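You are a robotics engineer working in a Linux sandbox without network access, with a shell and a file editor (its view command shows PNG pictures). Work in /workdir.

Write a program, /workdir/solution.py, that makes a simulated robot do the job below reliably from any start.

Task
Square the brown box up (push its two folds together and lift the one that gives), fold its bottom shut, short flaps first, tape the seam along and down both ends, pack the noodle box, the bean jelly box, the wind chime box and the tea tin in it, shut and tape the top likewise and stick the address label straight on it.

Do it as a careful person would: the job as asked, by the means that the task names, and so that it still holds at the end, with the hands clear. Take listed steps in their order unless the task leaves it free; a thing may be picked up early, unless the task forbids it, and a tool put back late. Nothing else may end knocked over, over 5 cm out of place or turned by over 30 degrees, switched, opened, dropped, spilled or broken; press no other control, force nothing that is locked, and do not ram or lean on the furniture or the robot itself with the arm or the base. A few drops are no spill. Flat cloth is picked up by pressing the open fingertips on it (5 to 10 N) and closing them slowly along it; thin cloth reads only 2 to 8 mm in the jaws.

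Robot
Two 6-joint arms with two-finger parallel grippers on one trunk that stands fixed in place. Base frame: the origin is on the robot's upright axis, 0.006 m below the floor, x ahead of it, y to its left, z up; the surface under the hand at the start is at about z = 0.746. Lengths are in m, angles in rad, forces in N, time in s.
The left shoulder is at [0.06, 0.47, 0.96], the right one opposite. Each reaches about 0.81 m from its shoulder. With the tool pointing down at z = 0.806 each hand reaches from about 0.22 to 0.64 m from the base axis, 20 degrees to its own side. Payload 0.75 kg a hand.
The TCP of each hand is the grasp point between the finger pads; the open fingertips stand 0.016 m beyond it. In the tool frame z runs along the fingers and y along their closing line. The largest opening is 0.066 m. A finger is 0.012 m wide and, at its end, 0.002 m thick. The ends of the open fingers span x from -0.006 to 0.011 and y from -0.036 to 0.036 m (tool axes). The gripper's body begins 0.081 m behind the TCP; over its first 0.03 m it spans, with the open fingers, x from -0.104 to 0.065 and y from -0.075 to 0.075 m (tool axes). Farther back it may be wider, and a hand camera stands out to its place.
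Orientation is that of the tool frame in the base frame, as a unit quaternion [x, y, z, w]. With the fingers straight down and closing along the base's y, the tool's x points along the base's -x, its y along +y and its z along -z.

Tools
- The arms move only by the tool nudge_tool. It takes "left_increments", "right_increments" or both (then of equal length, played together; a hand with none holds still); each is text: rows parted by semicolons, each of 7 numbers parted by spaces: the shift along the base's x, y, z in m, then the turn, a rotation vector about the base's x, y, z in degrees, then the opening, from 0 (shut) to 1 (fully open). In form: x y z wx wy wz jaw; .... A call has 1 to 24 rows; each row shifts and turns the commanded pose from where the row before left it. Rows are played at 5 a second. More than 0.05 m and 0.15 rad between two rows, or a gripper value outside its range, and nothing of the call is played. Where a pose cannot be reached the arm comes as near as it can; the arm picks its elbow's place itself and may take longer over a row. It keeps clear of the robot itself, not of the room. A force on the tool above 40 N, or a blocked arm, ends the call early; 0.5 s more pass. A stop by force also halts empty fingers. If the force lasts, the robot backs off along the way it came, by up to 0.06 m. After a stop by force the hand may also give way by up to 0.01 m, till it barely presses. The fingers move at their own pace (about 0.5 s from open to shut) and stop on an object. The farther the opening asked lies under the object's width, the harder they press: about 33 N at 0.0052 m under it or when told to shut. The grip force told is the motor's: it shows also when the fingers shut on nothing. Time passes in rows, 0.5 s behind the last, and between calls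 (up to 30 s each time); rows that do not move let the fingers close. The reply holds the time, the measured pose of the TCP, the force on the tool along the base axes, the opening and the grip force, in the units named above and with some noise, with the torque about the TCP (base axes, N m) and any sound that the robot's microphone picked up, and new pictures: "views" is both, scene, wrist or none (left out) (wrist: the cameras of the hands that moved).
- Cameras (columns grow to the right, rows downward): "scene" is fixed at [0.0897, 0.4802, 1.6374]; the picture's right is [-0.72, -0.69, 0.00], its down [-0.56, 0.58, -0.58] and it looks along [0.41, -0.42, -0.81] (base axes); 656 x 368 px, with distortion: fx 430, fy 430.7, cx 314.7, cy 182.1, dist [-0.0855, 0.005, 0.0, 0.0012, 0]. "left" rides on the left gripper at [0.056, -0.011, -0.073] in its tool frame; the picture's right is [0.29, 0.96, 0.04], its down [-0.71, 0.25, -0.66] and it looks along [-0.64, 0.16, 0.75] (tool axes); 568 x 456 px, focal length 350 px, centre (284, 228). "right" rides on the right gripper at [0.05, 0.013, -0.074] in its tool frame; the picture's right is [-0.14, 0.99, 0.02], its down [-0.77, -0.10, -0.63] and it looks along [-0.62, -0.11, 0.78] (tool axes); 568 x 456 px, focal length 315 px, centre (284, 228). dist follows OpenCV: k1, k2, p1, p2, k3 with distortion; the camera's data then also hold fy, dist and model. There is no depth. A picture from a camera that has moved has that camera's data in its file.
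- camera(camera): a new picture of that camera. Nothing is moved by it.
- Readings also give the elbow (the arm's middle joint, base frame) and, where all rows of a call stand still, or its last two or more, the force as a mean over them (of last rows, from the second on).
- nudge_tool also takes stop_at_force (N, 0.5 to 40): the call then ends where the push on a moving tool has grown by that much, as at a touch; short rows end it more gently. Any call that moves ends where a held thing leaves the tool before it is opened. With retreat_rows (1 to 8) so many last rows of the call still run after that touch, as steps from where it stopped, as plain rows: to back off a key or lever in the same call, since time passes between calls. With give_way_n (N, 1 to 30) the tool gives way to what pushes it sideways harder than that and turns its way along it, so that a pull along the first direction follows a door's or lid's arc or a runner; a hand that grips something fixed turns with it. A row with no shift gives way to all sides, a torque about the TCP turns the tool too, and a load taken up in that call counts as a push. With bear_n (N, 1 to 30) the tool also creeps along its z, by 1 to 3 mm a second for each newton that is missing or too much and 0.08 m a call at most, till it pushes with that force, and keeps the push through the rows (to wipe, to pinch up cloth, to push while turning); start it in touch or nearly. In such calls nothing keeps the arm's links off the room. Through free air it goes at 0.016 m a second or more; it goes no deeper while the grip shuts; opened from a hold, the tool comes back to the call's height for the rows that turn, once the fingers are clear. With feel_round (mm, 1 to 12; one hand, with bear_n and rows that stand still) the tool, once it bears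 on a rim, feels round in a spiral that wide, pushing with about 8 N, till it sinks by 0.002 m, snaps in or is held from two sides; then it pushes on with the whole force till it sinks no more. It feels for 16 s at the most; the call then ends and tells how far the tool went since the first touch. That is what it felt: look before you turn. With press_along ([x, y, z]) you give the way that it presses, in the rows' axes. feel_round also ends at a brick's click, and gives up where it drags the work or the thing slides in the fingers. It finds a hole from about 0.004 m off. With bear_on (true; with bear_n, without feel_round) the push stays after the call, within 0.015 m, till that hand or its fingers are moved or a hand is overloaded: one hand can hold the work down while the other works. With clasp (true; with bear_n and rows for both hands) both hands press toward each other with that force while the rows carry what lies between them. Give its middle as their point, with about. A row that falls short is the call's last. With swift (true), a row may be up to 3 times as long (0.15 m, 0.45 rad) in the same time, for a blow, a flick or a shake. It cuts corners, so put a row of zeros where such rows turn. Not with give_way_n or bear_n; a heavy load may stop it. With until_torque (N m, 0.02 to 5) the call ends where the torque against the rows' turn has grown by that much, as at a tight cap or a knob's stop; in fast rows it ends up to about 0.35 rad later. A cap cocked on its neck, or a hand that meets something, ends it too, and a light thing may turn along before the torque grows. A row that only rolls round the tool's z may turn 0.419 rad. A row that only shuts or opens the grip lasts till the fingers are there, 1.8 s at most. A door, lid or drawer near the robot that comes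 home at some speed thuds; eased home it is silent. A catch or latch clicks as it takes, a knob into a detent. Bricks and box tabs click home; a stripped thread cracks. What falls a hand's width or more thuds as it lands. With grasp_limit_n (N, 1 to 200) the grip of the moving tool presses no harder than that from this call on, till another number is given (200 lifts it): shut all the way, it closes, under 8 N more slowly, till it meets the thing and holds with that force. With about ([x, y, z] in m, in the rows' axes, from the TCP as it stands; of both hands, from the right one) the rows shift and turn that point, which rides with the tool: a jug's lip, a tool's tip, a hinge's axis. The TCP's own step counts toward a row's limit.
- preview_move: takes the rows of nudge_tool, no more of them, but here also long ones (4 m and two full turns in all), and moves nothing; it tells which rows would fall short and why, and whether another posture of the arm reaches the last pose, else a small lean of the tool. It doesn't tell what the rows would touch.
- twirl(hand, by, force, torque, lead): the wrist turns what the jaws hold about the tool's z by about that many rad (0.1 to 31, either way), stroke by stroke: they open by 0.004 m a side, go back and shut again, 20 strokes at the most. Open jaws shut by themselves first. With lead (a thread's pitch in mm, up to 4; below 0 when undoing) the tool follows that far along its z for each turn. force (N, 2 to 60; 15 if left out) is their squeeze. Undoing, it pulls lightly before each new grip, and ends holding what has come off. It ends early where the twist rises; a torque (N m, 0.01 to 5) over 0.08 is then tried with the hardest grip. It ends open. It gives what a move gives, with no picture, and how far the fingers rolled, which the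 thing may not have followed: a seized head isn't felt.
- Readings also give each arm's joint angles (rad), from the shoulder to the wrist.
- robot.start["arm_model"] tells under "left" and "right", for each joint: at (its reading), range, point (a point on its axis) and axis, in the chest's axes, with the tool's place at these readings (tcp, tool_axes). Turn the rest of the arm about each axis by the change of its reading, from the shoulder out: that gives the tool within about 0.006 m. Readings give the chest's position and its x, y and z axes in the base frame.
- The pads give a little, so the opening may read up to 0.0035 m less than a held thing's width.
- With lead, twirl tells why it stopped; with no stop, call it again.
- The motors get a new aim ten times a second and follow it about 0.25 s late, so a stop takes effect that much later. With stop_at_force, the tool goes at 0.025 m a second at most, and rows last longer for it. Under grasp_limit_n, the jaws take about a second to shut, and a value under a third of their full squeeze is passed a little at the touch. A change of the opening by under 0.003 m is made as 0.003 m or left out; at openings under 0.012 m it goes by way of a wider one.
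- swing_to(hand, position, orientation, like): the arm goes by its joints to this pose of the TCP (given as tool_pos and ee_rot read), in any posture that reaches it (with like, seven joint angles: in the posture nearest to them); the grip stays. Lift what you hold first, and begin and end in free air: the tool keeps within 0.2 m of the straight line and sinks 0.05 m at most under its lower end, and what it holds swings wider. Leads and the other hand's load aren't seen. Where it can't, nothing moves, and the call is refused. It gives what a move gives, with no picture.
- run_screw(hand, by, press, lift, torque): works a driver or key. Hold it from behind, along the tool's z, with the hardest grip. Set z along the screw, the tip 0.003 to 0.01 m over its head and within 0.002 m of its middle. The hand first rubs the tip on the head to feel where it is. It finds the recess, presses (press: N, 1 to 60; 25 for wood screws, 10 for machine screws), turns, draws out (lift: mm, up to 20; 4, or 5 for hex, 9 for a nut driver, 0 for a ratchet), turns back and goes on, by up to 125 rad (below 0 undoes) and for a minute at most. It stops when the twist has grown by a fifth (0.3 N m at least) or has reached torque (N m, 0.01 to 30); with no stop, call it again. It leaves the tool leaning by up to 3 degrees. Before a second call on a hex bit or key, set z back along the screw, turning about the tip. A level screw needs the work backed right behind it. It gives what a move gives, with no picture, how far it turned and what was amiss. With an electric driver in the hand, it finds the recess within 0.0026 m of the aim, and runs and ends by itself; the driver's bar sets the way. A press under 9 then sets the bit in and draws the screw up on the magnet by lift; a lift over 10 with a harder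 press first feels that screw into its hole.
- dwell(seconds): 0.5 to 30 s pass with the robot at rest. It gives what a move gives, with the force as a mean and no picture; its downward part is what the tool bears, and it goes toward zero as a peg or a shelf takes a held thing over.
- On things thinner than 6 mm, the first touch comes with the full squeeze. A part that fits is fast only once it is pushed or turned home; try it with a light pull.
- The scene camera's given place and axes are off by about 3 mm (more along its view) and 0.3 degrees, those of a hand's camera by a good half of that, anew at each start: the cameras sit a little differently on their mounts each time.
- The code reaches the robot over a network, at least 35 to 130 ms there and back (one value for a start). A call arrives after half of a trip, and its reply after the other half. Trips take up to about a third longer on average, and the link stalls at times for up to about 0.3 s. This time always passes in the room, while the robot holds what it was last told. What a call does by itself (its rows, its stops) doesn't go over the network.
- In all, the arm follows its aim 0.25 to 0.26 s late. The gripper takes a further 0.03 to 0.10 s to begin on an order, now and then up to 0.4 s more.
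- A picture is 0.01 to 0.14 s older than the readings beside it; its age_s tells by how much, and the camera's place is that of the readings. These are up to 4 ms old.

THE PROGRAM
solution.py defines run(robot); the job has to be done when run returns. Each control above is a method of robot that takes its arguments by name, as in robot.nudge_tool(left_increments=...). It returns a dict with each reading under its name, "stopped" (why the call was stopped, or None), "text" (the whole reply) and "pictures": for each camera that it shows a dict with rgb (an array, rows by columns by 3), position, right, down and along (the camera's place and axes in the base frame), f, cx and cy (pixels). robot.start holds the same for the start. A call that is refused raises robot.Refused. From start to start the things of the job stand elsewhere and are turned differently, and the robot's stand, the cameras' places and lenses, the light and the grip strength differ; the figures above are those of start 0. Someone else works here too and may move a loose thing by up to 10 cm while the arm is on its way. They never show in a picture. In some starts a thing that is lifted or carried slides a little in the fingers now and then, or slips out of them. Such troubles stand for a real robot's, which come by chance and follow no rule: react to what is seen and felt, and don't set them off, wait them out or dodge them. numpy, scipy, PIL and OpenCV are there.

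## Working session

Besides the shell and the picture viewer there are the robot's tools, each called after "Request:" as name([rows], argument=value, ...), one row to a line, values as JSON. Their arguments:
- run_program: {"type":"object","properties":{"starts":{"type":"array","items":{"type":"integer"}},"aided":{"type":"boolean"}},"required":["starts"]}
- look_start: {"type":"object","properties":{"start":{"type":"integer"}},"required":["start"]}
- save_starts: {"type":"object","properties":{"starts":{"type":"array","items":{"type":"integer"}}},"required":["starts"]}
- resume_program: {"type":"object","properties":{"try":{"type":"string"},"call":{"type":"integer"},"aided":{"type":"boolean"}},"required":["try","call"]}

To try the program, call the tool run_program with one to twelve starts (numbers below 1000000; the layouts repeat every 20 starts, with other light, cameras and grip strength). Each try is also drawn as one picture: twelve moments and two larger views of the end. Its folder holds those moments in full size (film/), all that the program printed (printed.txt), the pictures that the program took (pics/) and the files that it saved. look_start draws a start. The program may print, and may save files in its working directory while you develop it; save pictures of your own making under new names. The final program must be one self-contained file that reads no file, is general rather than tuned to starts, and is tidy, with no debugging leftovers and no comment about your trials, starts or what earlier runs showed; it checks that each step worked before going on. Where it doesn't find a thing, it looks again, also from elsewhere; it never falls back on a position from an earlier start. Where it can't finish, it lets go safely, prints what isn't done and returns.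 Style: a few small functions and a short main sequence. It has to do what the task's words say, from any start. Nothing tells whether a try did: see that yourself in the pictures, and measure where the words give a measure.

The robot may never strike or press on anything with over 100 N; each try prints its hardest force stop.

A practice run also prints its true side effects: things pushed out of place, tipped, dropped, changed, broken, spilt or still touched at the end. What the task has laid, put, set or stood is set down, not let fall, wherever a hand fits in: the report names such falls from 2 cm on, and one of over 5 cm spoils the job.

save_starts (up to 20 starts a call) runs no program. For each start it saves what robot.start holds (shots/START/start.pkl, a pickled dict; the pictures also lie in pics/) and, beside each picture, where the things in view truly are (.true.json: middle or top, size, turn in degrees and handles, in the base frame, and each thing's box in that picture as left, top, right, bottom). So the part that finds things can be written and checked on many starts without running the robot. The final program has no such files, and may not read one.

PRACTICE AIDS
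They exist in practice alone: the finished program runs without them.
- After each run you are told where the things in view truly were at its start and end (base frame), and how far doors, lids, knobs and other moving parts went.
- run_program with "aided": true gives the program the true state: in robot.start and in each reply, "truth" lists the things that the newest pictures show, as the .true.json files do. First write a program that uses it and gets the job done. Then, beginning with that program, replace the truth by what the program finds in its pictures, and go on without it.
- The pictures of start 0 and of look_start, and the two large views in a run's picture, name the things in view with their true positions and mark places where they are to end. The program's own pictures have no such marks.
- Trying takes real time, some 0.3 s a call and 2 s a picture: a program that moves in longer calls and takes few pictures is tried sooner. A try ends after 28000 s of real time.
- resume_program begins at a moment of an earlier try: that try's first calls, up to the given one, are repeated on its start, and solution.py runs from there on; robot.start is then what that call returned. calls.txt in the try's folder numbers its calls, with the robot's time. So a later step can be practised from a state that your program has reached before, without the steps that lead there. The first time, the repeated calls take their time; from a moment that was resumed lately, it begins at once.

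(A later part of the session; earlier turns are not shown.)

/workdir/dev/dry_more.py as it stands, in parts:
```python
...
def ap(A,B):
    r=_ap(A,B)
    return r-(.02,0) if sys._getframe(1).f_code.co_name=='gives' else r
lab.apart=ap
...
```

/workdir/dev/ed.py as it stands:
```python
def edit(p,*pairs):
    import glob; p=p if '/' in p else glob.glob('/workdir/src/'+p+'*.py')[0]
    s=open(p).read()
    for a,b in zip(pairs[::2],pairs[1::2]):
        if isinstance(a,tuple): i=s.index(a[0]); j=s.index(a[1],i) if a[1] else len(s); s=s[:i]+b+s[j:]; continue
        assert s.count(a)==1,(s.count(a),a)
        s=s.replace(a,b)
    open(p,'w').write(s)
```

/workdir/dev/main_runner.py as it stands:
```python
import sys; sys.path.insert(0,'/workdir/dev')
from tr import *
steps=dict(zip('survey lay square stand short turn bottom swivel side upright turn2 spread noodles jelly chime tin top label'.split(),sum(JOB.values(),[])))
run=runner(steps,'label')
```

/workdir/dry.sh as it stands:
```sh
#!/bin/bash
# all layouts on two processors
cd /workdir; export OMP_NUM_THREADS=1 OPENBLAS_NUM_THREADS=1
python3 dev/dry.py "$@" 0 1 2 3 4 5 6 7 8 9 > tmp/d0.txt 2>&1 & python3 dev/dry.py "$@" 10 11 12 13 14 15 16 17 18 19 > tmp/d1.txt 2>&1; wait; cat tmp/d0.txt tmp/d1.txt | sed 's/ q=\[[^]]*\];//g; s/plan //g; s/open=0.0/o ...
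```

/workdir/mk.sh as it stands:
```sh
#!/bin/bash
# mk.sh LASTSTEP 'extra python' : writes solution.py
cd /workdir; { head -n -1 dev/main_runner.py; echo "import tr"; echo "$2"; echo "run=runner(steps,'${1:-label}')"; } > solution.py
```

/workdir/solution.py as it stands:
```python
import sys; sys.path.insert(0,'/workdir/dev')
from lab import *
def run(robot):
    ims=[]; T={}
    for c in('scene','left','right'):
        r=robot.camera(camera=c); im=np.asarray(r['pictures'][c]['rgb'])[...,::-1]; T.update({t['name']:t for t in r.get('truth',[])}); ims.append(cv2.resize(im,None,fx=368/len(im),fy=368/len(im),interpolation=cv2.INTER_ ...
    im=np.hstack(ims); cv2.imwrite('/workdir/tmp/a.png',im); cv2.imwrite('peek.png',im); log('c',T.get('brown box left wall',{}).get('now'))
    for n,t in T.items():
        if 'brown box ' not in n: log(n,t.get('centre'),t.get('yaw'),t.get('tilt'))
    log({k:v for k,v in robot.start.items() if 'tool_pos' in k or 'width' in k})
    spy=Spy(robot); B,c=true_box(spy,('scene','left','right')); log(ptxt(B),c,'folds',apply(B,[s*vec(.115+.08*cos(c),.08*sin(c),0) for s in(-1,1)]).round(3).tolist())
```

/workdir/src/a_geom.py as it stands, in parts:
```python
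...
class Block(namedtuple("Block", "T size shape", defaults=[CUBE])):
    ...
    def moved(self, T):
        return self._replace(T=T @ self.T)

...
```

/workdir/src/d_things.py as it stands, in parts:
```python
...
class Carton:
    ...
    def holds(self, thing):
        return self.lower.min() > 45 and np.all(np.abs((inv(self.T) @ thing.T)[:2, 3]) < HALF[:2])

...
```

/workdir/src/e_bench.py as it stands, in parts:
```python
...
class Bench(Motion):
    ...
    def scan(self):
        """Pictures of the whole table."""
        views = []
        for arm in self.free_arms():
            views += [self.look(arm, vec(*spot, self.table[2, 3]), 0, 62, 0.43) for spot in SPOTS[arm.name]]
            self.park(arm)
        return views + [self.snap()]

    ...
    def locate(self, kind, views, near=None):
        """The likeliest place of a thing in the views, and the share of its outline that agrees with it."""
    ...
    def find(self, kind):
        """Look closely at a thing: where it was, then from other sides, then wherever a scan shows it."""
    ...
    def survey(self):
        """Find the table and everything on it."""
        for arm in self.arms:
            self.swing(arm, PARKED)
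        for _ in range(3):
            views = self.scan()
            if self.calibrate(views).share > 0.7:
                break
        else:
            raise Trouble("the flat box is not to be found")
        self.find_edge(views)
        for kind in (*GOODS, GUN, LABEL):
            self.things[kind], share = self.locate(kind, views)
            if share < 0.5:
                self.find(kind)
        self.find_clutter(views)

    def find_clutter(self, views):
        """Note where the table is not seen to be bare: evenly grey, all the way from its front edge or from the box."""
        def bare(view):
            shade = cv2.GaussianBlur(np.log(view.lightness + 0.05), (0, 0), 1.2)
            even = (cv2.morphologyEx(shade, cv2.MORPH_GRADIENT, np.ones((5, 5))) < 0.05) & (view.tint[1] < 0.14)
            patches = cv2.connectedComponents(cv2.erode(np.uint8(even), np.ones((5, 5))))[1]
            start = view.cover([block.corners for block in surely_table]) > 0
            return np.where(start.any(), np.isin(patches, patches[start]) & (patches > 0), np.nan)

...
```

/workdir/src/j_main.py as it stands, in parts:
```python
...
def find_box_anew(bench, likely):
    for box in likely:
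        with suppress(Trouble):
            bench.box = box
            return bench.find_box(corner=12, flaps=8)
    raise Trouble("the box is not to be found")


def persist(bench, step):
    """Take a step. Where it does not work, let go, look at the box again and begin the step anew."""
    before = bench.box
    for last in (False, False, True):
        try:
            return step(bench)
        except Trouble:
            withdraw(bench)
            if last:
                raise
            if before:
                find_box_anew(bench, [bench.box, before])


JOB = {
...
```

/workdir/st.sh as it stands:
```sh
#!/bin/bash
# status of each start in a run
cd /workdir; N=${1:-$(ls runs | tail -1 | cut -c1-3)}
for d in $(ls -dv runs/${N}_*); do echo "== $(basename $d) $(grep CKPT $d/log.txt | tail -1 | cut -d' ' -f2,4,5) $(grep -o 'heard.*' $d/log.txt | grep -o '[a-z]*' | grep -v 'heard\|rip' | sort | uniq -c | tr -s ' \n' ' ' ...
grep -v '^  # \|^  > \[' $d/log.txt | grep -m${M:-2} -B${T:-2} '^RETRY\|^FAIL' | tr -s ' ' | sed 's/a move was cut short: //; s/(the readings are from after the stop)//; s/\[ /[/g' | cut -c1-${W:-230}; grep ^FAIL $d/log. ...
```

```bash
cd /workdir/dev && python3 - <<'E'
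from ed import edit
edit('./dry_more.py',"    return r-(.02,0) if sys._getframe(1).f_code.co_name=='gives' else r",
"    if sys._getframe(1).f_code.co_name=='length': return vec(.39 if 'first_length' in sys._getframe(2).f_locals else .4,0)\n    return r\nlab.feel_table=lambda b,a:b.table[2,3]")
edit('e','''        for kind in (*GOODS, GUN, LABEL):
            self.things[kind], share = self.locate(kind, views)
            if share < 0.5:
                self.find(kind)
        self.find_clutter(views)
''','''        for kind in (*GOODS, GUN, LABEL):
            self.things[kind], share = self.locate(kind, views)
            if share < 0.5:
                self.find(kind)
        self.find_clutter(views)

    def look_round(self):
        """See whether any of the things outside the box has been moved."""
        views = self.scan()
        for kind in [kind for kind, thing in self.things.items() if not self.box.holds(thing)]:
            found, share = self.locate(kind, views)
            if share > 0.6:
                self.things[kind] = found
''')
edit('j','''                find_box_anew(bench, [bench.box, before])
''','''                find_box_anew(bench, [bench.box, before])
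                bench.look_round()
''')
E
cd ..; ./mk.sh; time ./dry.sh lay:stand
```

```text
0 24 [square]|aside tea tin [ 0.32 -0.24]|to [ 0.37 -0.38]|aside noodle bo [0.42 0.25]|to [0.61 0.51]
1 29 [lay]|bring wind chim [0.36 0.48]|to [0.4 0.4]|[square]|aside tea tin [ 0.43 -0.27]|to [ 0.41 -0.42]|slide gun|by [0.08 0.  ]|aside bean jell [0.43 0.22]|to [0.38 0.27]
2 26 [lay]|bring noodle bo [0.43 0.16]|to [0.48 0.32]|[square]|aside tea tin [ 0.29 -0.27]|to [ 0.41 -0.52]|left 0.98 open=0 alon=-0.015 firs=8 back=30 (card 9@20 s 0.72@2/24 gap 7@12)
3 33 [lay]|bring noodle bo [0.46 0.13]|to [0.41 0.45]|[square]|aside bean jell [0.46 0.25]|to [0.39 0.29]
4 25 [square]|aside tea tin [ 0.32 -0.25]|to [ 0.46 -0.53]|aside noodle bo [0.45 0.24]|to [0.46 0.47]
5 32 [lay]|bring bean jell [0.36 0.15]|to [0.33 0.47]|[square]|aside noodle bo [0.46 0.28]|to [0.47 0.35]|slide gun|by [ 0.   -0.05]
6 24 [lay]|bring noodle bo [0.39 0.17]|to [0.46 0.5 ]|[square]
7 17 [square]
8 25 [square]|aside tea tin [ 0.51 -0.3 ]|to [ 0.46 -0.53]|aside noodle bo [0.47 0.23]|to [0.46 0.5 ]
9 27 [square]|aside tea tin [ 0.46 -0.26]|to [ 0.37 -0.38]|aside noodle bo [0.43 0.24]|to [0.61 0.51]
10 19 [square]|aside tea tin [ 0.33 -0.33]|to [ 0.46 -0.53]
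11 25 [square]|aside tea tin [ 0.35 -0.25]|to [ 0.56 -0.54]|aside noodle bo [0.4  0.22]|to [0.43 0.52]
12 22 [square]|aside tea tin [ 0.29 -0.28]|to [ 0.46 -0.53]
13 24 [square]|aside tea tin [ 0.32 -0.29]|to [ 0.46 -0.53]|aside noodle bo [0.42 0.2 ]|to [0.58 0.43]
14 22 [lay]|bring wind chim [0.63 0.42]|to [0.46 0.5 ]|[square]|aside tea tin [ 0.46 -0.29]|to [ 0.44 -0.36]
15 24 [square]|aside tea tin [ 0.3  -0.21]|to [ 0.37 -0.36]|aside bean jell [0.37 0.27]|to [0.61 0.51]
16 21 [square]|aside tea tin [ 0.38 -0.33]|to [ 0.38 -0.4 ]
17 45 [lay]|bring bean jell [0.64 0.08]|left 1.20 o6 spin=180 pitc=38 roll=0 alon=-0.033  (card 25@1 s 1.06@1/5 gap 14@1)|to [0.38 0.49]|[square]|aside tea tin [ 0.4  -0.22]|to [ 0.44 -0.33]|aside wind chim [0.38 0.36]|to [0.43 0.4 ]
18 36 [square]|aside wind chim [ 0.36 -0.3 ]|to [ 0.48 -0.53]|slide gun|by [-0.015 -0.03 ]|aside noodle bo [0.46 0.2 ]|to [0.41 0.49]
19 19 [square]|aside tea tin [ 0.32 -0.29]|to [ 0.37 -0.36]
real	4m21.796s
user	8m22.430s
sys	0m0.717s
```

Request:
run_program(starts=[6,7,9,10,12,13], aided=true)

```text
start 6: the program ran to its end; ended at 611 s after 291 calls; force stops 0; side effects: none; picture: runs/139_start6/film.png
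truly, at the start (base frame, m): brown box middle [0.363, -0.036, 0.739], turned -68.0 degrees; noodle box middle [0.386, 0.166, 0.753], turned -102.0 degrees; brown box inside top [0.321, -0.052, 0.821], turned -68.0 degrees; bean jelly box middle [0.357, 0.266, 0.752], turned -93.0 degrees; wind chime box middle [0.487, 0.321, 0.763], turned -152.0 degrees; tea tin middle [0.29, -0.351, 0.773], turned -87.0 degrees; address label middle [0.571, 0.174, 0.813], turned -101.0 degrees; brown box back bottom flap middle [0.337, -0.218, 0.749], turned to 0.0 degrees (shut 90.0, open 0.0); brown box back wall middle [0.422, -0.184, 0.749], turned to 178.0 degrees (shut 90.0, open 0.0); brown box front bottom flap middle [0.278, -0.069, 0.739], turned to 0.0 degrees (shut 90.0, open 0.0); brown box left bottom flap middle [0.269, -0.035, 0.746], turned to 0.0 degrees (shut 90.0, open 0.0); brown box left wall middle [0.35, -0.003, 0.746], turned to 2.0 degrees (shut 90.0, open 0.0); brown box right bottom flap middle [0.353, -0.249, 0.742], turned to -0.0 degrees (shut 90.0, open 0.0); brown box right wall middle [0.435, -0.217, 0.742], turned to 2.0 degrees (shut 90.0, open 0.0); brown box back top flap middle [0.507, -0.151, 0.749], turned to 0.0 degrees (shut 90.0, open 0.0); brown box left top flap middle [0.431, 0.029, 0.746], turned to 0.0 degrees (shut 90.0, open 0.0)
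truly, at the end (base frame, m): brown box middle [0.46, 0.053, 0.781], turned -107.0 degrees; noodle box middle [0.364, 0.36, 0.753], turned 71.0 degrees; bean jelly box middle [0.357, 0.266, 0.752], turned -93.0 degrees; wind chime box middle [0.487, 0.321, 0.763], turned -152.0 degrees; tea tin middle [0.385, -0.422, 0.773], turned -137.0 degrees; address label middle [0.571, 0.174, 0.813], turned -101.0 degrees; brown box back bottom flap middle [0.339, -0.032, 0.895], turned to 0.2 degrees (shut 90.0, open 0.0); brown box left bottom flap middle [0.391, 0.126, 0.881], turned to 0.2 degrees (shut 90.0, open 0.0); brown box back wall middle [0.426, -0.059, 0.895], turned to 115.0 degrees (shut 90.0, open 0.0); brown box left wall middle [0.474, 0.101, 0.881], turned to 65.0 degrees (shut 90.0, open 0.0); brown box back top flap middle [0.514, -0.085, 0.896], turned to -0.9 degrees (shut 90.0, open 0.0); brown box right bottom flap middle [0.328, -0.081, 0.795], turned to -0.1 degrees (shut 90.0, open 0.0); brown box front bottom flap middle [0.373, 0.079, 0.782], turned to 1.3 degrees (shut 90.0, open 0.0); brown box right wall middle [0.412, -0.107, 0.795], turned to 65.0 degrees (shut 90.0, open 0.0); brown box left top flap middle [0.558, 0.075, 0.881], turned to 0.9 degrees (shut 90.0, open 0.0); brown box right top flap middle [0.496, -0.132, 0.794], turned to -1.2 degrees (shut 90.0, open 0.0)
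truly, parts that move: brown box back bottom flap turns from 90 (shut) to 0 (open) degrees: 0 at the start, 0 to 0.2 on the way, 0.2 at the end; brown box back wall turns from 90 (shut) to 0 (open) degrees: 178 at the start, 45 to 178 on the way, 115 at the end; brown box front bottom flap turns from 90 (shut) to 0 (open) degrees: 0 at the start, 0 to 1.3 on the way, 1.3 at the end; brown box left bottom flap turns from 90 (shut) to 0 (open) degrees: 0 at the start, -0.1 to 0.2 on the way, 0.2 at the end; brown box left wall turns from 90 (shut) to 0 (open) degrees: 2 at the start, 2 to 135 on the way, 65 at the end; brown box right bottom flap turns from 90 (shut) to 0 (open) degrees: -0 at the start, -0.1 to -0 on the way, -0.1 at the end; brown box right wall turns from 90 (shut) to 0 (open) degrees: 2 at the start, 2 to 135 on the way, 65 at the end; brown box back top flap turns from 90 (shut) to 0 (open) degrees: 0 at the start, -2.2 to 0 on the way, -0.9 at the end

start 7: the program ran to its end; ended at 454 s after 221 calls; force stops 1, the hardest at 40 N; side effects: none; picture: runs/139_start7/film.png
truly, at the start (base frame, m): brown box middle [0.408, 0.0, 0.734], turned -92.0 degrees; noodle box middle [0.359, 0.19, 0.747], turned -71.0 degrees; brown box inside top [0.363, 0.002, 0.815], turned -92.0 degrees; bean jelly box middle [0.491, 0.348, 0.746], turned 104.0 degrees; wind chime box middle [0.297, 0.438, 0.758], turned -158.0 degrees; tea tin middle [0.269, -0.338, 0.766], turned -99.0 degrees; address label middle [0.567, 0.223, 0.807], turned -92.0 degrees; brown box back wall middle [0.401, -0.16, 0.743], turned to 178.0 degrees (shut 90.0, open 0.0); brown box back top flap middle [0.493, -0.164, 0.743], turned to 0.0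 degrees (shut 90.0, open 0.0); brown box back bottom flap middle [0.31, -0.156, 0.743], turned to 0.0 degrees (shut 90.0, open 0.0); brown box left wall middle [0.409, 0.035, 0.74], turned to 2.0 degrees (shut 90.0, open 0.0); brown box front top flap middle [0.499, -0.004, 0.734], turned to 0.0 degrees (shut 90.0, open 0.0); brown box front bottom flap middle [0.317, 0.003, 0.734], turned to 0.0 degrees (shut 90.0, open 0.0); brown box left top flap middle [0.497, 0.031, 0.74], turned to 0.0 degrees (shut 90.0, open 0.0); brown box left bottom flap middle [0.322, 0.038, 0.74], turned to 0.0 degrees (shut 90.0, open 0.0); red tape gun middle [0.432, -0.417, 0.761], turned -4.0 degrees
truly, at the end (base frame, m): noodle box middle [0.326, 0.278, 0.747], turned 174.0 degrees; bean jelly box middle [0.491, 0.348, 0.746], turned 104.0 degrees; wind chime box middle [0.297, 0.438, 0.758], turned -158.0 degrees; tea tin middle [0.269, -0.338, 0.766], turned -99.0 degrees; address label middle [0.568, 0.225, 0.807], turned -93.0 degrees; brown box back bottom flap middle [0.405, -0.014, 0.896], turned to 0.2 degrees (shut 90.0, open 0.0); brown box back wall middle [0.482, 0.018, 0.933], turned to 89.0 degrees (shut 90.0, open 0.0); brown box back top flap middle [0.559, 0.05, 0.97], turned to -0.1 degrees (shut 90.0, open 0.0); brown box left wall middle [0.468, 0.137, 0.859], turned to 91.0 degrees (shut 90.0, open 0.0); brown box left bottom flap middle [0.394, 0.106, 0.823], turned to -0.1 degrees (shut 90.0, open 0.0); brown box right bottom flap middle [0.484, -0.11, 0.823], turned to -1.3 degrees (shut 90.0, open 0.0); brown box left top flap middle [0.541, 0.168, 0.894], turned to 0.3 degrees (shut 90.0, open 0.0); brown box right wall middle [0.558, -0.078, 0.859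], turned to 91.0 degrees (shut 90.0, open 0.0); brown box right top flap middle [0.632, -0.047, 0.894], turned to -0.0 degrees (shut 90.0, open 0.0); brown box front bottom flap middle [0.466, 0.008, 0.748], turned to 2.3 degrees (shut 90.0, open 0.0); brown box front top flap middle [0.621, 0.073, 0.82], turned to -0.7 degrees (shut 90.0, open 0.0)
truly, parts that move: brown box back wall turns from 90 (shut) to 0 (open) degrees: 178 at the start, 45 to 178 on the way, 89 at the end; brown box back top flap turns from 90 (shut) to 0 (open) degrees: 0 at the start, -0.1 to 0.2 on the way, -0.1 at the end; brown box back bottom flap turns from 90 (shut) to 0 (open) degrees: 0 at the start, 0 to 0.2 on the way, 0.2 at the end; brown box left wall turns from 90 (shut) to 0 (open) degrees: 2 at the start, 2 to 135 on the way, 91 at the end; brown box front top flap turns from 90 (shut) to 0 (open) degrees: 0 at the start, -0.9 to 0 on the way, -0.7 at the end; brown box front bottom flap turns from 90 (shut) to 0 (open) degrees: 0 at the start, 0 to 5.1 on the way, 2.3 at the end; brown box left top flap turns from 90 (shut) to 0 (open) degrees: 0 at the start, -0.1 to 2.4 on the way, 0.3 at the end; brown box left bottom flap turns from 90 (shut) to 0 (open) degrees: 0 at the start, -0.1 to 0 on the way, -0.1 at the end

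start 9: the program ran to its end; ended at 1397 s after 728 calls; force stops 0; side effects: none; picture: runs/139_start9/film.png
truly, at the start (base frame, m): brown box middle [0.471, 0.068, 0.745], turned -103.0 degrees; noodle box middle [0.432, 0.241, 0.76], turned -92.0 degrees; brown box inside top [0.428, 0.077, 0.827], turned -103.0 degrees; bean jelly box middle [0.362, 0.365, 0.759], turned -171.0 degrees; wind chime box middle [0.464, 0.392, 0.771], turned -46.0 degrees; tea tin middle [0.458, -0.26, 0.777], turned -97.0 degrees; address label middle [0.591, 0.338, 0.819], turned -82.0 degrees; brown box back bottom flap middle [0.347, -0.068, 0.755], turned to 0.0 degrees (shut 90.0, open 0.0); brown box back wall middle [0.436, -0.088, 0.755], turned to 178.0 degrees (shut 90.0, open 0.0); brown box front bottom flap middle [0.382, 0.088, 0.745], turned to 0.0 degrees (shut 90.0, open 0.0); brown box left bottom flap middle [0.394, 0.121, 0.752], turned to 0.0 degrees (shut 90.0, open 0.0); brown box left wall middle [0.479, 0.102, 0.752], turned to 2.0 degrees (shut 90.0, open 0.0); brown box back top flap middle [0.525, -0.109, 0.755], turned to 0.0 degrees (shut 90.0, open 0.0); brown box front top flap middle [0.56, 0.047, 0.745], turned to 0.0 degrees (shut 90.0, open 0.0); brown box left top flap middle [0.564, 0.082, 0.752], turned to 0.0 degrees (shut 90.0, open 0.0); label feeder middle [0.616, 0.341, 0.781], turned -82.0 degrees
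truly, at the end (base frame, m): brown box middle [0.49, 0.037, 0.796], turned -38.0 degrees; address label middle [0.419, -0.051, 0.849], turned -128.0 degrees; magazine bundle middle [0.504, 0.569, 0.762], turned -78.0 degrees
truly, parts that move: brown box back bottom flap turns from 90 (shut) to 0 (open) degrees: 0 at the start, 0 to 90.3 on the way, 90 at the end; brown box back wall turns from 90 (shut) to 0 (open) degrees: 178 at the start, 45 to 178 on the way, 87.9 at the end; brown box front bottom flap turns from 90 (shut) to 0 (open) degrees: 0 at the start, -0.9 to 90.3 on the way, 90 at the end; brown box left bottom flap turns from 90 (shut) to 0 (open) degrees: 0 at the start, -0.1 to 147.1 on the way, 89.7 at the end; brown box left wall turns from 90 (shut) to 0 (open) degrees: 2 at the start, 2 to 135 on the way, 92.1 at the end; brown box back top flap turns from 90 (shut) to 0 (open) degrees: 0 at the start, -87.5 to 90.5 on the way, 90.2 at the end; brown box front top flap turns from 90 (shut) to 0 (open) degrees: 0 at the start, -91.7 to 90.3 on the way, 90.2 at the end; brown box left top flap turns from 90 (shut) to 0 (open) degrees: 0 at the start, -68.8 to 105.7 on the way, 89.9 at the end

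start 10: the program ran to its end; ended at 1319 s after 689 calls; force stops 0; side effects: none; picture: runs/139_start10/film.png
truly, at the start (base frame, m): brown box middle [0.423, -0.005, 0.751], turned -84.0 degrees; noodle box middle [0.492, 0.222, 0.766], turned -108.0 degrees; brown box inside top [0.379, -0.01, 0.833], turned -84.0 degrees; bean jelly box middle [0.552, 0.315, 0.765], turned 160.0 degrees; wind chime box middle [0.426, 0.322, 0.777], turned 64.0 degrees; tea tin middle [0.332, -0.329, 0.785], turned -91.0 degrees; address label middle [0.654, 0.238, 0.825], turned -100.0 degrees; brown box back bottom flap middle [0.348, -0.173, 0.761], turned to 0.0 degrees (shut 90.0, open 0.0); brown box front bottom flap middle [0.332, -0.014, 0.751], turned to 0.0 degrees (shut 90.0, open 0.0); brown box left bottom flap middle [0.332, 0.021, 0.758], turned to 0.0 degrees (shut 90.0, open 0.0); brown box back wall middle [0.439, -0.164, 0.761], turned to 178.0 degrees (shut 90.0, open 0.0); brown box left wall middle [0.419, 0.03, 0.758], turned to 2.0 degrees (shut 90.0, open 0.0); brown box back top flap middle [0.53, -0.155, 0.761], turned to 0.0 degrees (shut 90.0, open 0.0); brown box front top flap middle [0.514, 0.004, 0.751], turned to 0.0 degrees (shut 90.0, open 0.0); brown box left top flap middle [0.506, 0.039, 0.758], turned to 0.0 degrees (shut 90.0, open 0.0); label feeder middle [0.679, 0.234, 0.787], turned -100.0 degrees
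truly, at the end (base frame, m): brown box middle [0.49, 0.035, 0.802], turned -38.0 degrees; address label middle [0.419, -0.051, 0.855], turned -128.0 degrees; red tape gun middle [0.46, -0.386, 0.779], turned 22.0 degrees; magazine bundle middle [0.594, 0.502, 0.768], turned -95.0 degrees
truly, parts that move: brown box back bottom flap turns from 90 (shut) to 0 (open) degrees: 0 at the start, 0 to 90.3 on the way, 90 at the end; brown box front bottom flap turns from 90 (shut) to 0 (open) degrees: 0 at the start, -0.7 to 90.3 on the way, 90 at the end; brown box left bottom flap turns from 90 (shut) to 0 (open) degrees: 0 at the start, 0 to 149.7 on the way, 89.7 at the end; brown box back wall turns from 90 (shut) to 0 (open) degrees: 178 at the start, 45 to 178 on the way, 87.9 at the end; brown box left wall turns from 90 (shut) to 0 (open) degrees: 2 at the start, 2 to 135 on the way, 92.1 at the end; brown box back top flap turns from 90 (shut) to 0 (open) degrees: 0 at the start, -86.5 to 90.5 on the way, 90.2 at the end; brown box front top flap turns from 90 (shut) to 0 (open) degrees: 0 at the start, -90.5 to 90.3 on the way, 90.2 at the end; brown box left top flap turns from 90 (shut) to 0 (open) degrees: 0 at the start, -67.9 to 100.8 on the way, 89.9 at the end

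start 12: the program ran to its end; ended at 1403 s after 721 calls; force stops 0; side effects: none; picture: runs/139_start12/film.png
truly, at the start (base frame, m): brown box middle [0.446, -0.034, 0.744], turned -77.0 degrees; noodle box middle [0.437, 0.189, 0.758], turned 100.0 degrees; brown box inside top [0.403, -0.044, 0.826], turned -77.0 degrees; bean jelly box middle [0.64, 0.262, 0.757], turned 151.0 degrees; wind chime box middle [0.527, 0.284, 0.768], turned 172.0 degrees; tea tin middle [0.294, -0.281, 0.777], turned -68.0 degrees; address label middle [0.639, 0.099, 0.818], turned -77.0 degrees; brown box back bottom flap middle [0.392, -0.21, 0.754], turned to 0.0 degrees (shut 90.0, open 0.0); brown box front bottom flap middle [0.357, -0.054, 0.744], turned to 0.0 degrees (shut 90.0, open 0.0); brown box left bottom flap middle [0.353, -0.019, 0.751], turned to 0.0 degrees (shut 90.0, open 0.0); brown box right bottom flap middle [0.403, -0.244, 0.747], turned to -0.0 degrees (shut 90.0, open 0.0); brown box back wall middle [0.481, -0.19, 0.754], turned to 178.0 degrees (shut 90.0, open 0.0); brown box left wall middle [0.438, 0.0, 0.751], turned to 2.0 degrees (shut 90.0, open 0.0); brown box right wall middle [0.489, -0.225, 0.747], turned to 2.0 degrees (shut 90.0, open 0.0); brown box back top flap middle [0.57, -0.17, 0.754], turned to 0.0 degrees (shut 90.0, open 0.0); brown box front top flap middle [0.535, -0.014, 0.744], turned to 0.0 degrees (shut 90.0, open 0.0)
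truly, at the end (base frame, m): brown box middle [0.495, 0.035, 0.795], turned -38.0 degrees; address label middle [0.639, 0.099, 0.818], turned -77.0 degrees; red tape gun middle [0.526, -0.436, 0.771], turned 26.0 degrees; magazine bundle middle [0.564, 0.451, 0.759], turned -103.0 degrees
truly, parts that move: brown box back bottom flap turns from 90 (shut) to 0 (open) degrees: 0 at the start, 0 to 90.3 on the way, 90 at the end; brown box front bottom flap turns from 90 (shut) to 0 (open) degrees: 0 at the start, -1.2 to 90.3 on the way, 90 at the end; brown box left bottom flap turns from 90 (shut) to 0 (open) degrees: 0 at the start, -0.1 to 148.3 on the way, 89.7 at the end; brown box right bottom flap turns from 90 (shut) to 0 (open) degrees: -0 at the start, -0 to 147.2 on the way, 89.7 at the end; brown box back wall turns from 90 (shut) to 0 (open) degrees: 178 at the start, 45 to 178 on the way, 87.9 at the end; brown box left wall turns from 90 (shut) to 0 (open) degrees: 2 at the start, 2 to 135 on the way, 92.1 at the end; brown box right wall turns from 90 (shut) to 0 (open) degrees: 2 at the start, 2 to 135 on the way, 92.1 at the end; brown box back top flap turns from 90 (shut) to 0 (open) degrees: 0 at the start, -86.7 to 90.5 on the way, 90.2 at the end

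start 13: the program ran to its end; ended at 1510 s after 755 calls; force stops 0; side effects: none; picture: runs/139_start13/film.png
truly, at the start (base frame, m): brown box middle [0.468, 0.025, 0.744], turned -97.0 degrees; noodle box middle [0.418, 0.201, 0.758], turned -89.0 degrees; brown box inside top [0.424, 0.031, 0.825], turned -97.0 degrees; bean jelly box middle [0.373, 0.325, 0.757], turned 100.0 degrees; wind chime box middle [0.406, 0.411, 0.769], turned -87.0 degrees; tea tin middle [0.316, -0.291, 0.778], turned -101.0 degrees; address label middle [0.596, 0.258, 0.817], turned -75.0 degrees; brown box back bottom flap middle [0.357, -0.122, 0.753], turned to 0.0 degrees (shut 90.0, open 0.0); brown box right bottom flap middle [0.356, -0.157, 0.747], turned to -0.0 degrees (shut 90.0, open 0.0); brown box back wall middle [0.447, -0.134, 0.753], turned to 178.0 degrees (shut 90.0, open 0.0); brown box front bottom flap middle [0.377, 0.037, 0.744], turned to 0.0 degrees (shut 90.0, open 0.0); brown box right wall middle [0.443, -0.169, 0.747], turned to 2.0 degrees (shut 90.0, open 0.0); brown box left bottom flap middle [0.386, 0.071, 0.75], turned to 0.0 degrees (shut 90.0, open 0.0); brown box left wall middle [0.473, 0.06, 0.75], turned to 2.0 degrees (shut 90.0, open 0.0); brown box back top flap middle [0.538, -0.145, 0.753], turned to 0.0 degrees (shut 90.0, open 0.0); brown box right top flap middle [0.53, -0.18, 0.747], turned to -0.0 degrees (shut 90.0, open 0.0)
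truly, at the end (base frame, m): brown box middle [0.499, 0.037, 0.794], turned -38.0 degrees; address label middle [0.424, -0.054, 0.847], turned -126.0 degrees; magazine bundle middle [0.51, 0.549, 0.758], turned -90.0 degrees; red tape gun middle [0.51, -0.384, 0.771], turned -30.0 degrees
truly, parts that move: brown box back bottom flap turns from 90 (shut) to 0 (open) degrees: 0 at the start, 0 to 90.3 on the way, 90 at the end; brown box right bottom flap turns from 90 (shut) to 0 (open) degrees: -0 at the start, -0 to 148.3 on the way, 89.7 at the end; brown box back wall turns from 90 (shut) to 0 (open) degrees: 178 at the start, 45 to 178 on the way, 87.9 at the end; brown box front bottom flap turns from 90 (shut) to 0 (open) degrees: 0 at the start, -0.5 to 90.3 on the way, 90 at the end; brown box right wall turns from 90 (shut) to 0 (open) degrees: 2 at the start, 2 to 135 on the way, 92.1 at the end; brown box left bottom flap turns from 90 (shut) to 0 (open) degrees: 0 at the start, -0.2 to 147.1 on the way, 89.7 at the end; brown box left wall turns from 90 (shut) to 0 (open) degrees: 2 at the start, 2 to 135 on the way, 92.1 at the end; brown box back top flap turns from 90 (shut) to 0 (open) degrees: 0 at the start, -87.4 to 90.4 on the way, 90.2 at the end
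```

```bash
cd /workdir; grep -h gives runs/139*/log.txt | tr '\n' ' '; ./st.sh
```

```text
  > gives 0.0113   > gives 0.0107   > gives 0.0096   > gives 0.0109   > gives 0.0099   > gives 0.009 == 139_start6 pushed 191 t=399  !3
 ! 197 stopped (right hand): the held thing left the tool; the commanded pose is now the measured one
 box [34, 33, 42, 43, 32, 33] moved [0. 0.] 0 c=85 [0 0 0 0] err [4. -36. -25.] 0.6 c=71 b[-0 0 -0 1] t[-1 -1 1 1]
RETRY 233 Trouble('the box is not as it should be') square_up:127><genexpr>:127>overbend:121>find_tube:25>find_box:195
 box [33, 32, 43, 43, 30, 30] moved [0. 0.] 0 c=85 [0 0 0 0] err [4. -36. -25.] 0.6 c=71 b[-0 0 -0 1] t[-1 -1 1 1]
 box [4, 16, 31, 34, 29, 29] moved [0. 0.] 0 c=2 [0 0 0 0] err [-51. -109. -94.] 38.3 c=65 b[-0 0 0 1] t[-1 -1 1 1]
FAIL Trouble('the box is not to be found') persist:48>find_box_anew:34
FAIL Trouble('the box is not to be found') persist:48>find_box_anew:34
== 139_start7 pushed 127 t=258  !2
 to [0.32 0.28]
 ! 161 stopped in row 12 (right hand): the force on the tool passed its limit at 40 N ; the comma
RETRY 161 Blocked('stopped in row 12 (right hand): the force on the tool passed its limi square_up:127><genexpr>:127>overbend:118>advance:196>move:333>play:321>call:292
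 box [9, 9, 36, 44, 29, 30] moved [0. 0.] 0 c=76 [0 0 -1 0] err [23. -73. -37.] 0.9 c=91 b[-1 0 -0 2] t[-0 -0 1 -1]
 box [11, 11, 12, 13, 6, 8] moved [0. 0.] 0 c=2 [0 0 0 0] err [-107. -107. -122.] -24.9 c=91 b[-1 0 -0 2] t[-0 -0 0 -1]
FAIL Trouble('the box is not to be found') persist:48>find_box_anew:34
FAIL Trouble('the box is not to be found') persist:48>find_box_anew:34
== 139_start9 label 720 t=1383  3 snap  !1
== 139_start10 label 681 t=1306  2 snap  !1
== 139_start12 top 611 t=1254  3 snap  !1
 locate address [1 2 0] 0.82 near
 plan left 2.19 open=0.033 pitc=32 spin=-1 (card -2@2 strain 0.69@2/5 d=0.552 q=[0.9 1. 1. 1.9 -0.9 0.2]; gap 8@1)
RETRY 617 Trouble('the left hand has no room or no reach') stick_label:69>again:82>offer_label:48>take_label:19>reach:56
--
 locate address [0 2 0] 0.77 near
 plan left 2.19 open=0.033 pitc=32 spin=-1 (card -2@2 strain 0.70@2/5 d=0.552 q=[0.9 1. 1. 1.9 -0.9 0.2]; gap 8@1)
RETRY 665 Trouble('the left hand has no room or no reach') stick_label:69>again:82>offer_label:48>take_label:19>reach:56
FAIL Trouble('the left hand has no room or no reach') persist:42>stick_label:69>again:82>offer_label
== 139_start13 label 747 t=1496  3 snap  !0
```

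```bash
cd /workdir && ls && wc -l src/*.py && cat build.sh && cat mk.sh
```

```text
build.sh
ckpt
dev
dry.sh
last.sh
lg.sh
logs.sh
mk.sh
old
pics
runs
shots
show.sh
solution.py
src
st.sh
start0
tl.sh
tmp
   171 src/a_geom.py
   373 src/b_arm.py
   268 src/c_view.py
   137 src/d_things.py
   239 src/e_bench.py
   209 src/f_hands.py
   415 src/g_box.py
   181 src/h_tape.py
    81 src/i_label.py
    72 src/j_main.py
  2146 total
#!/bin/bash
# the real, self-contained program
cd /workdir; cat src/*.py | grep -v '^ *print(\("\|np\)' > solution.py; python3 -c "import ast;ast.parse(open('solution.py').read())"; wc -l solution.py
#!/bin/bash
# mk.sh LASTSTEP 'extra python' : writes solution.py
cd /workdir; { head -n -1 dev/main_runner.py; echo "import tr"; echo "$2"; echo "run=runner(steps,'${1:-label}')"; } > solution.py
```

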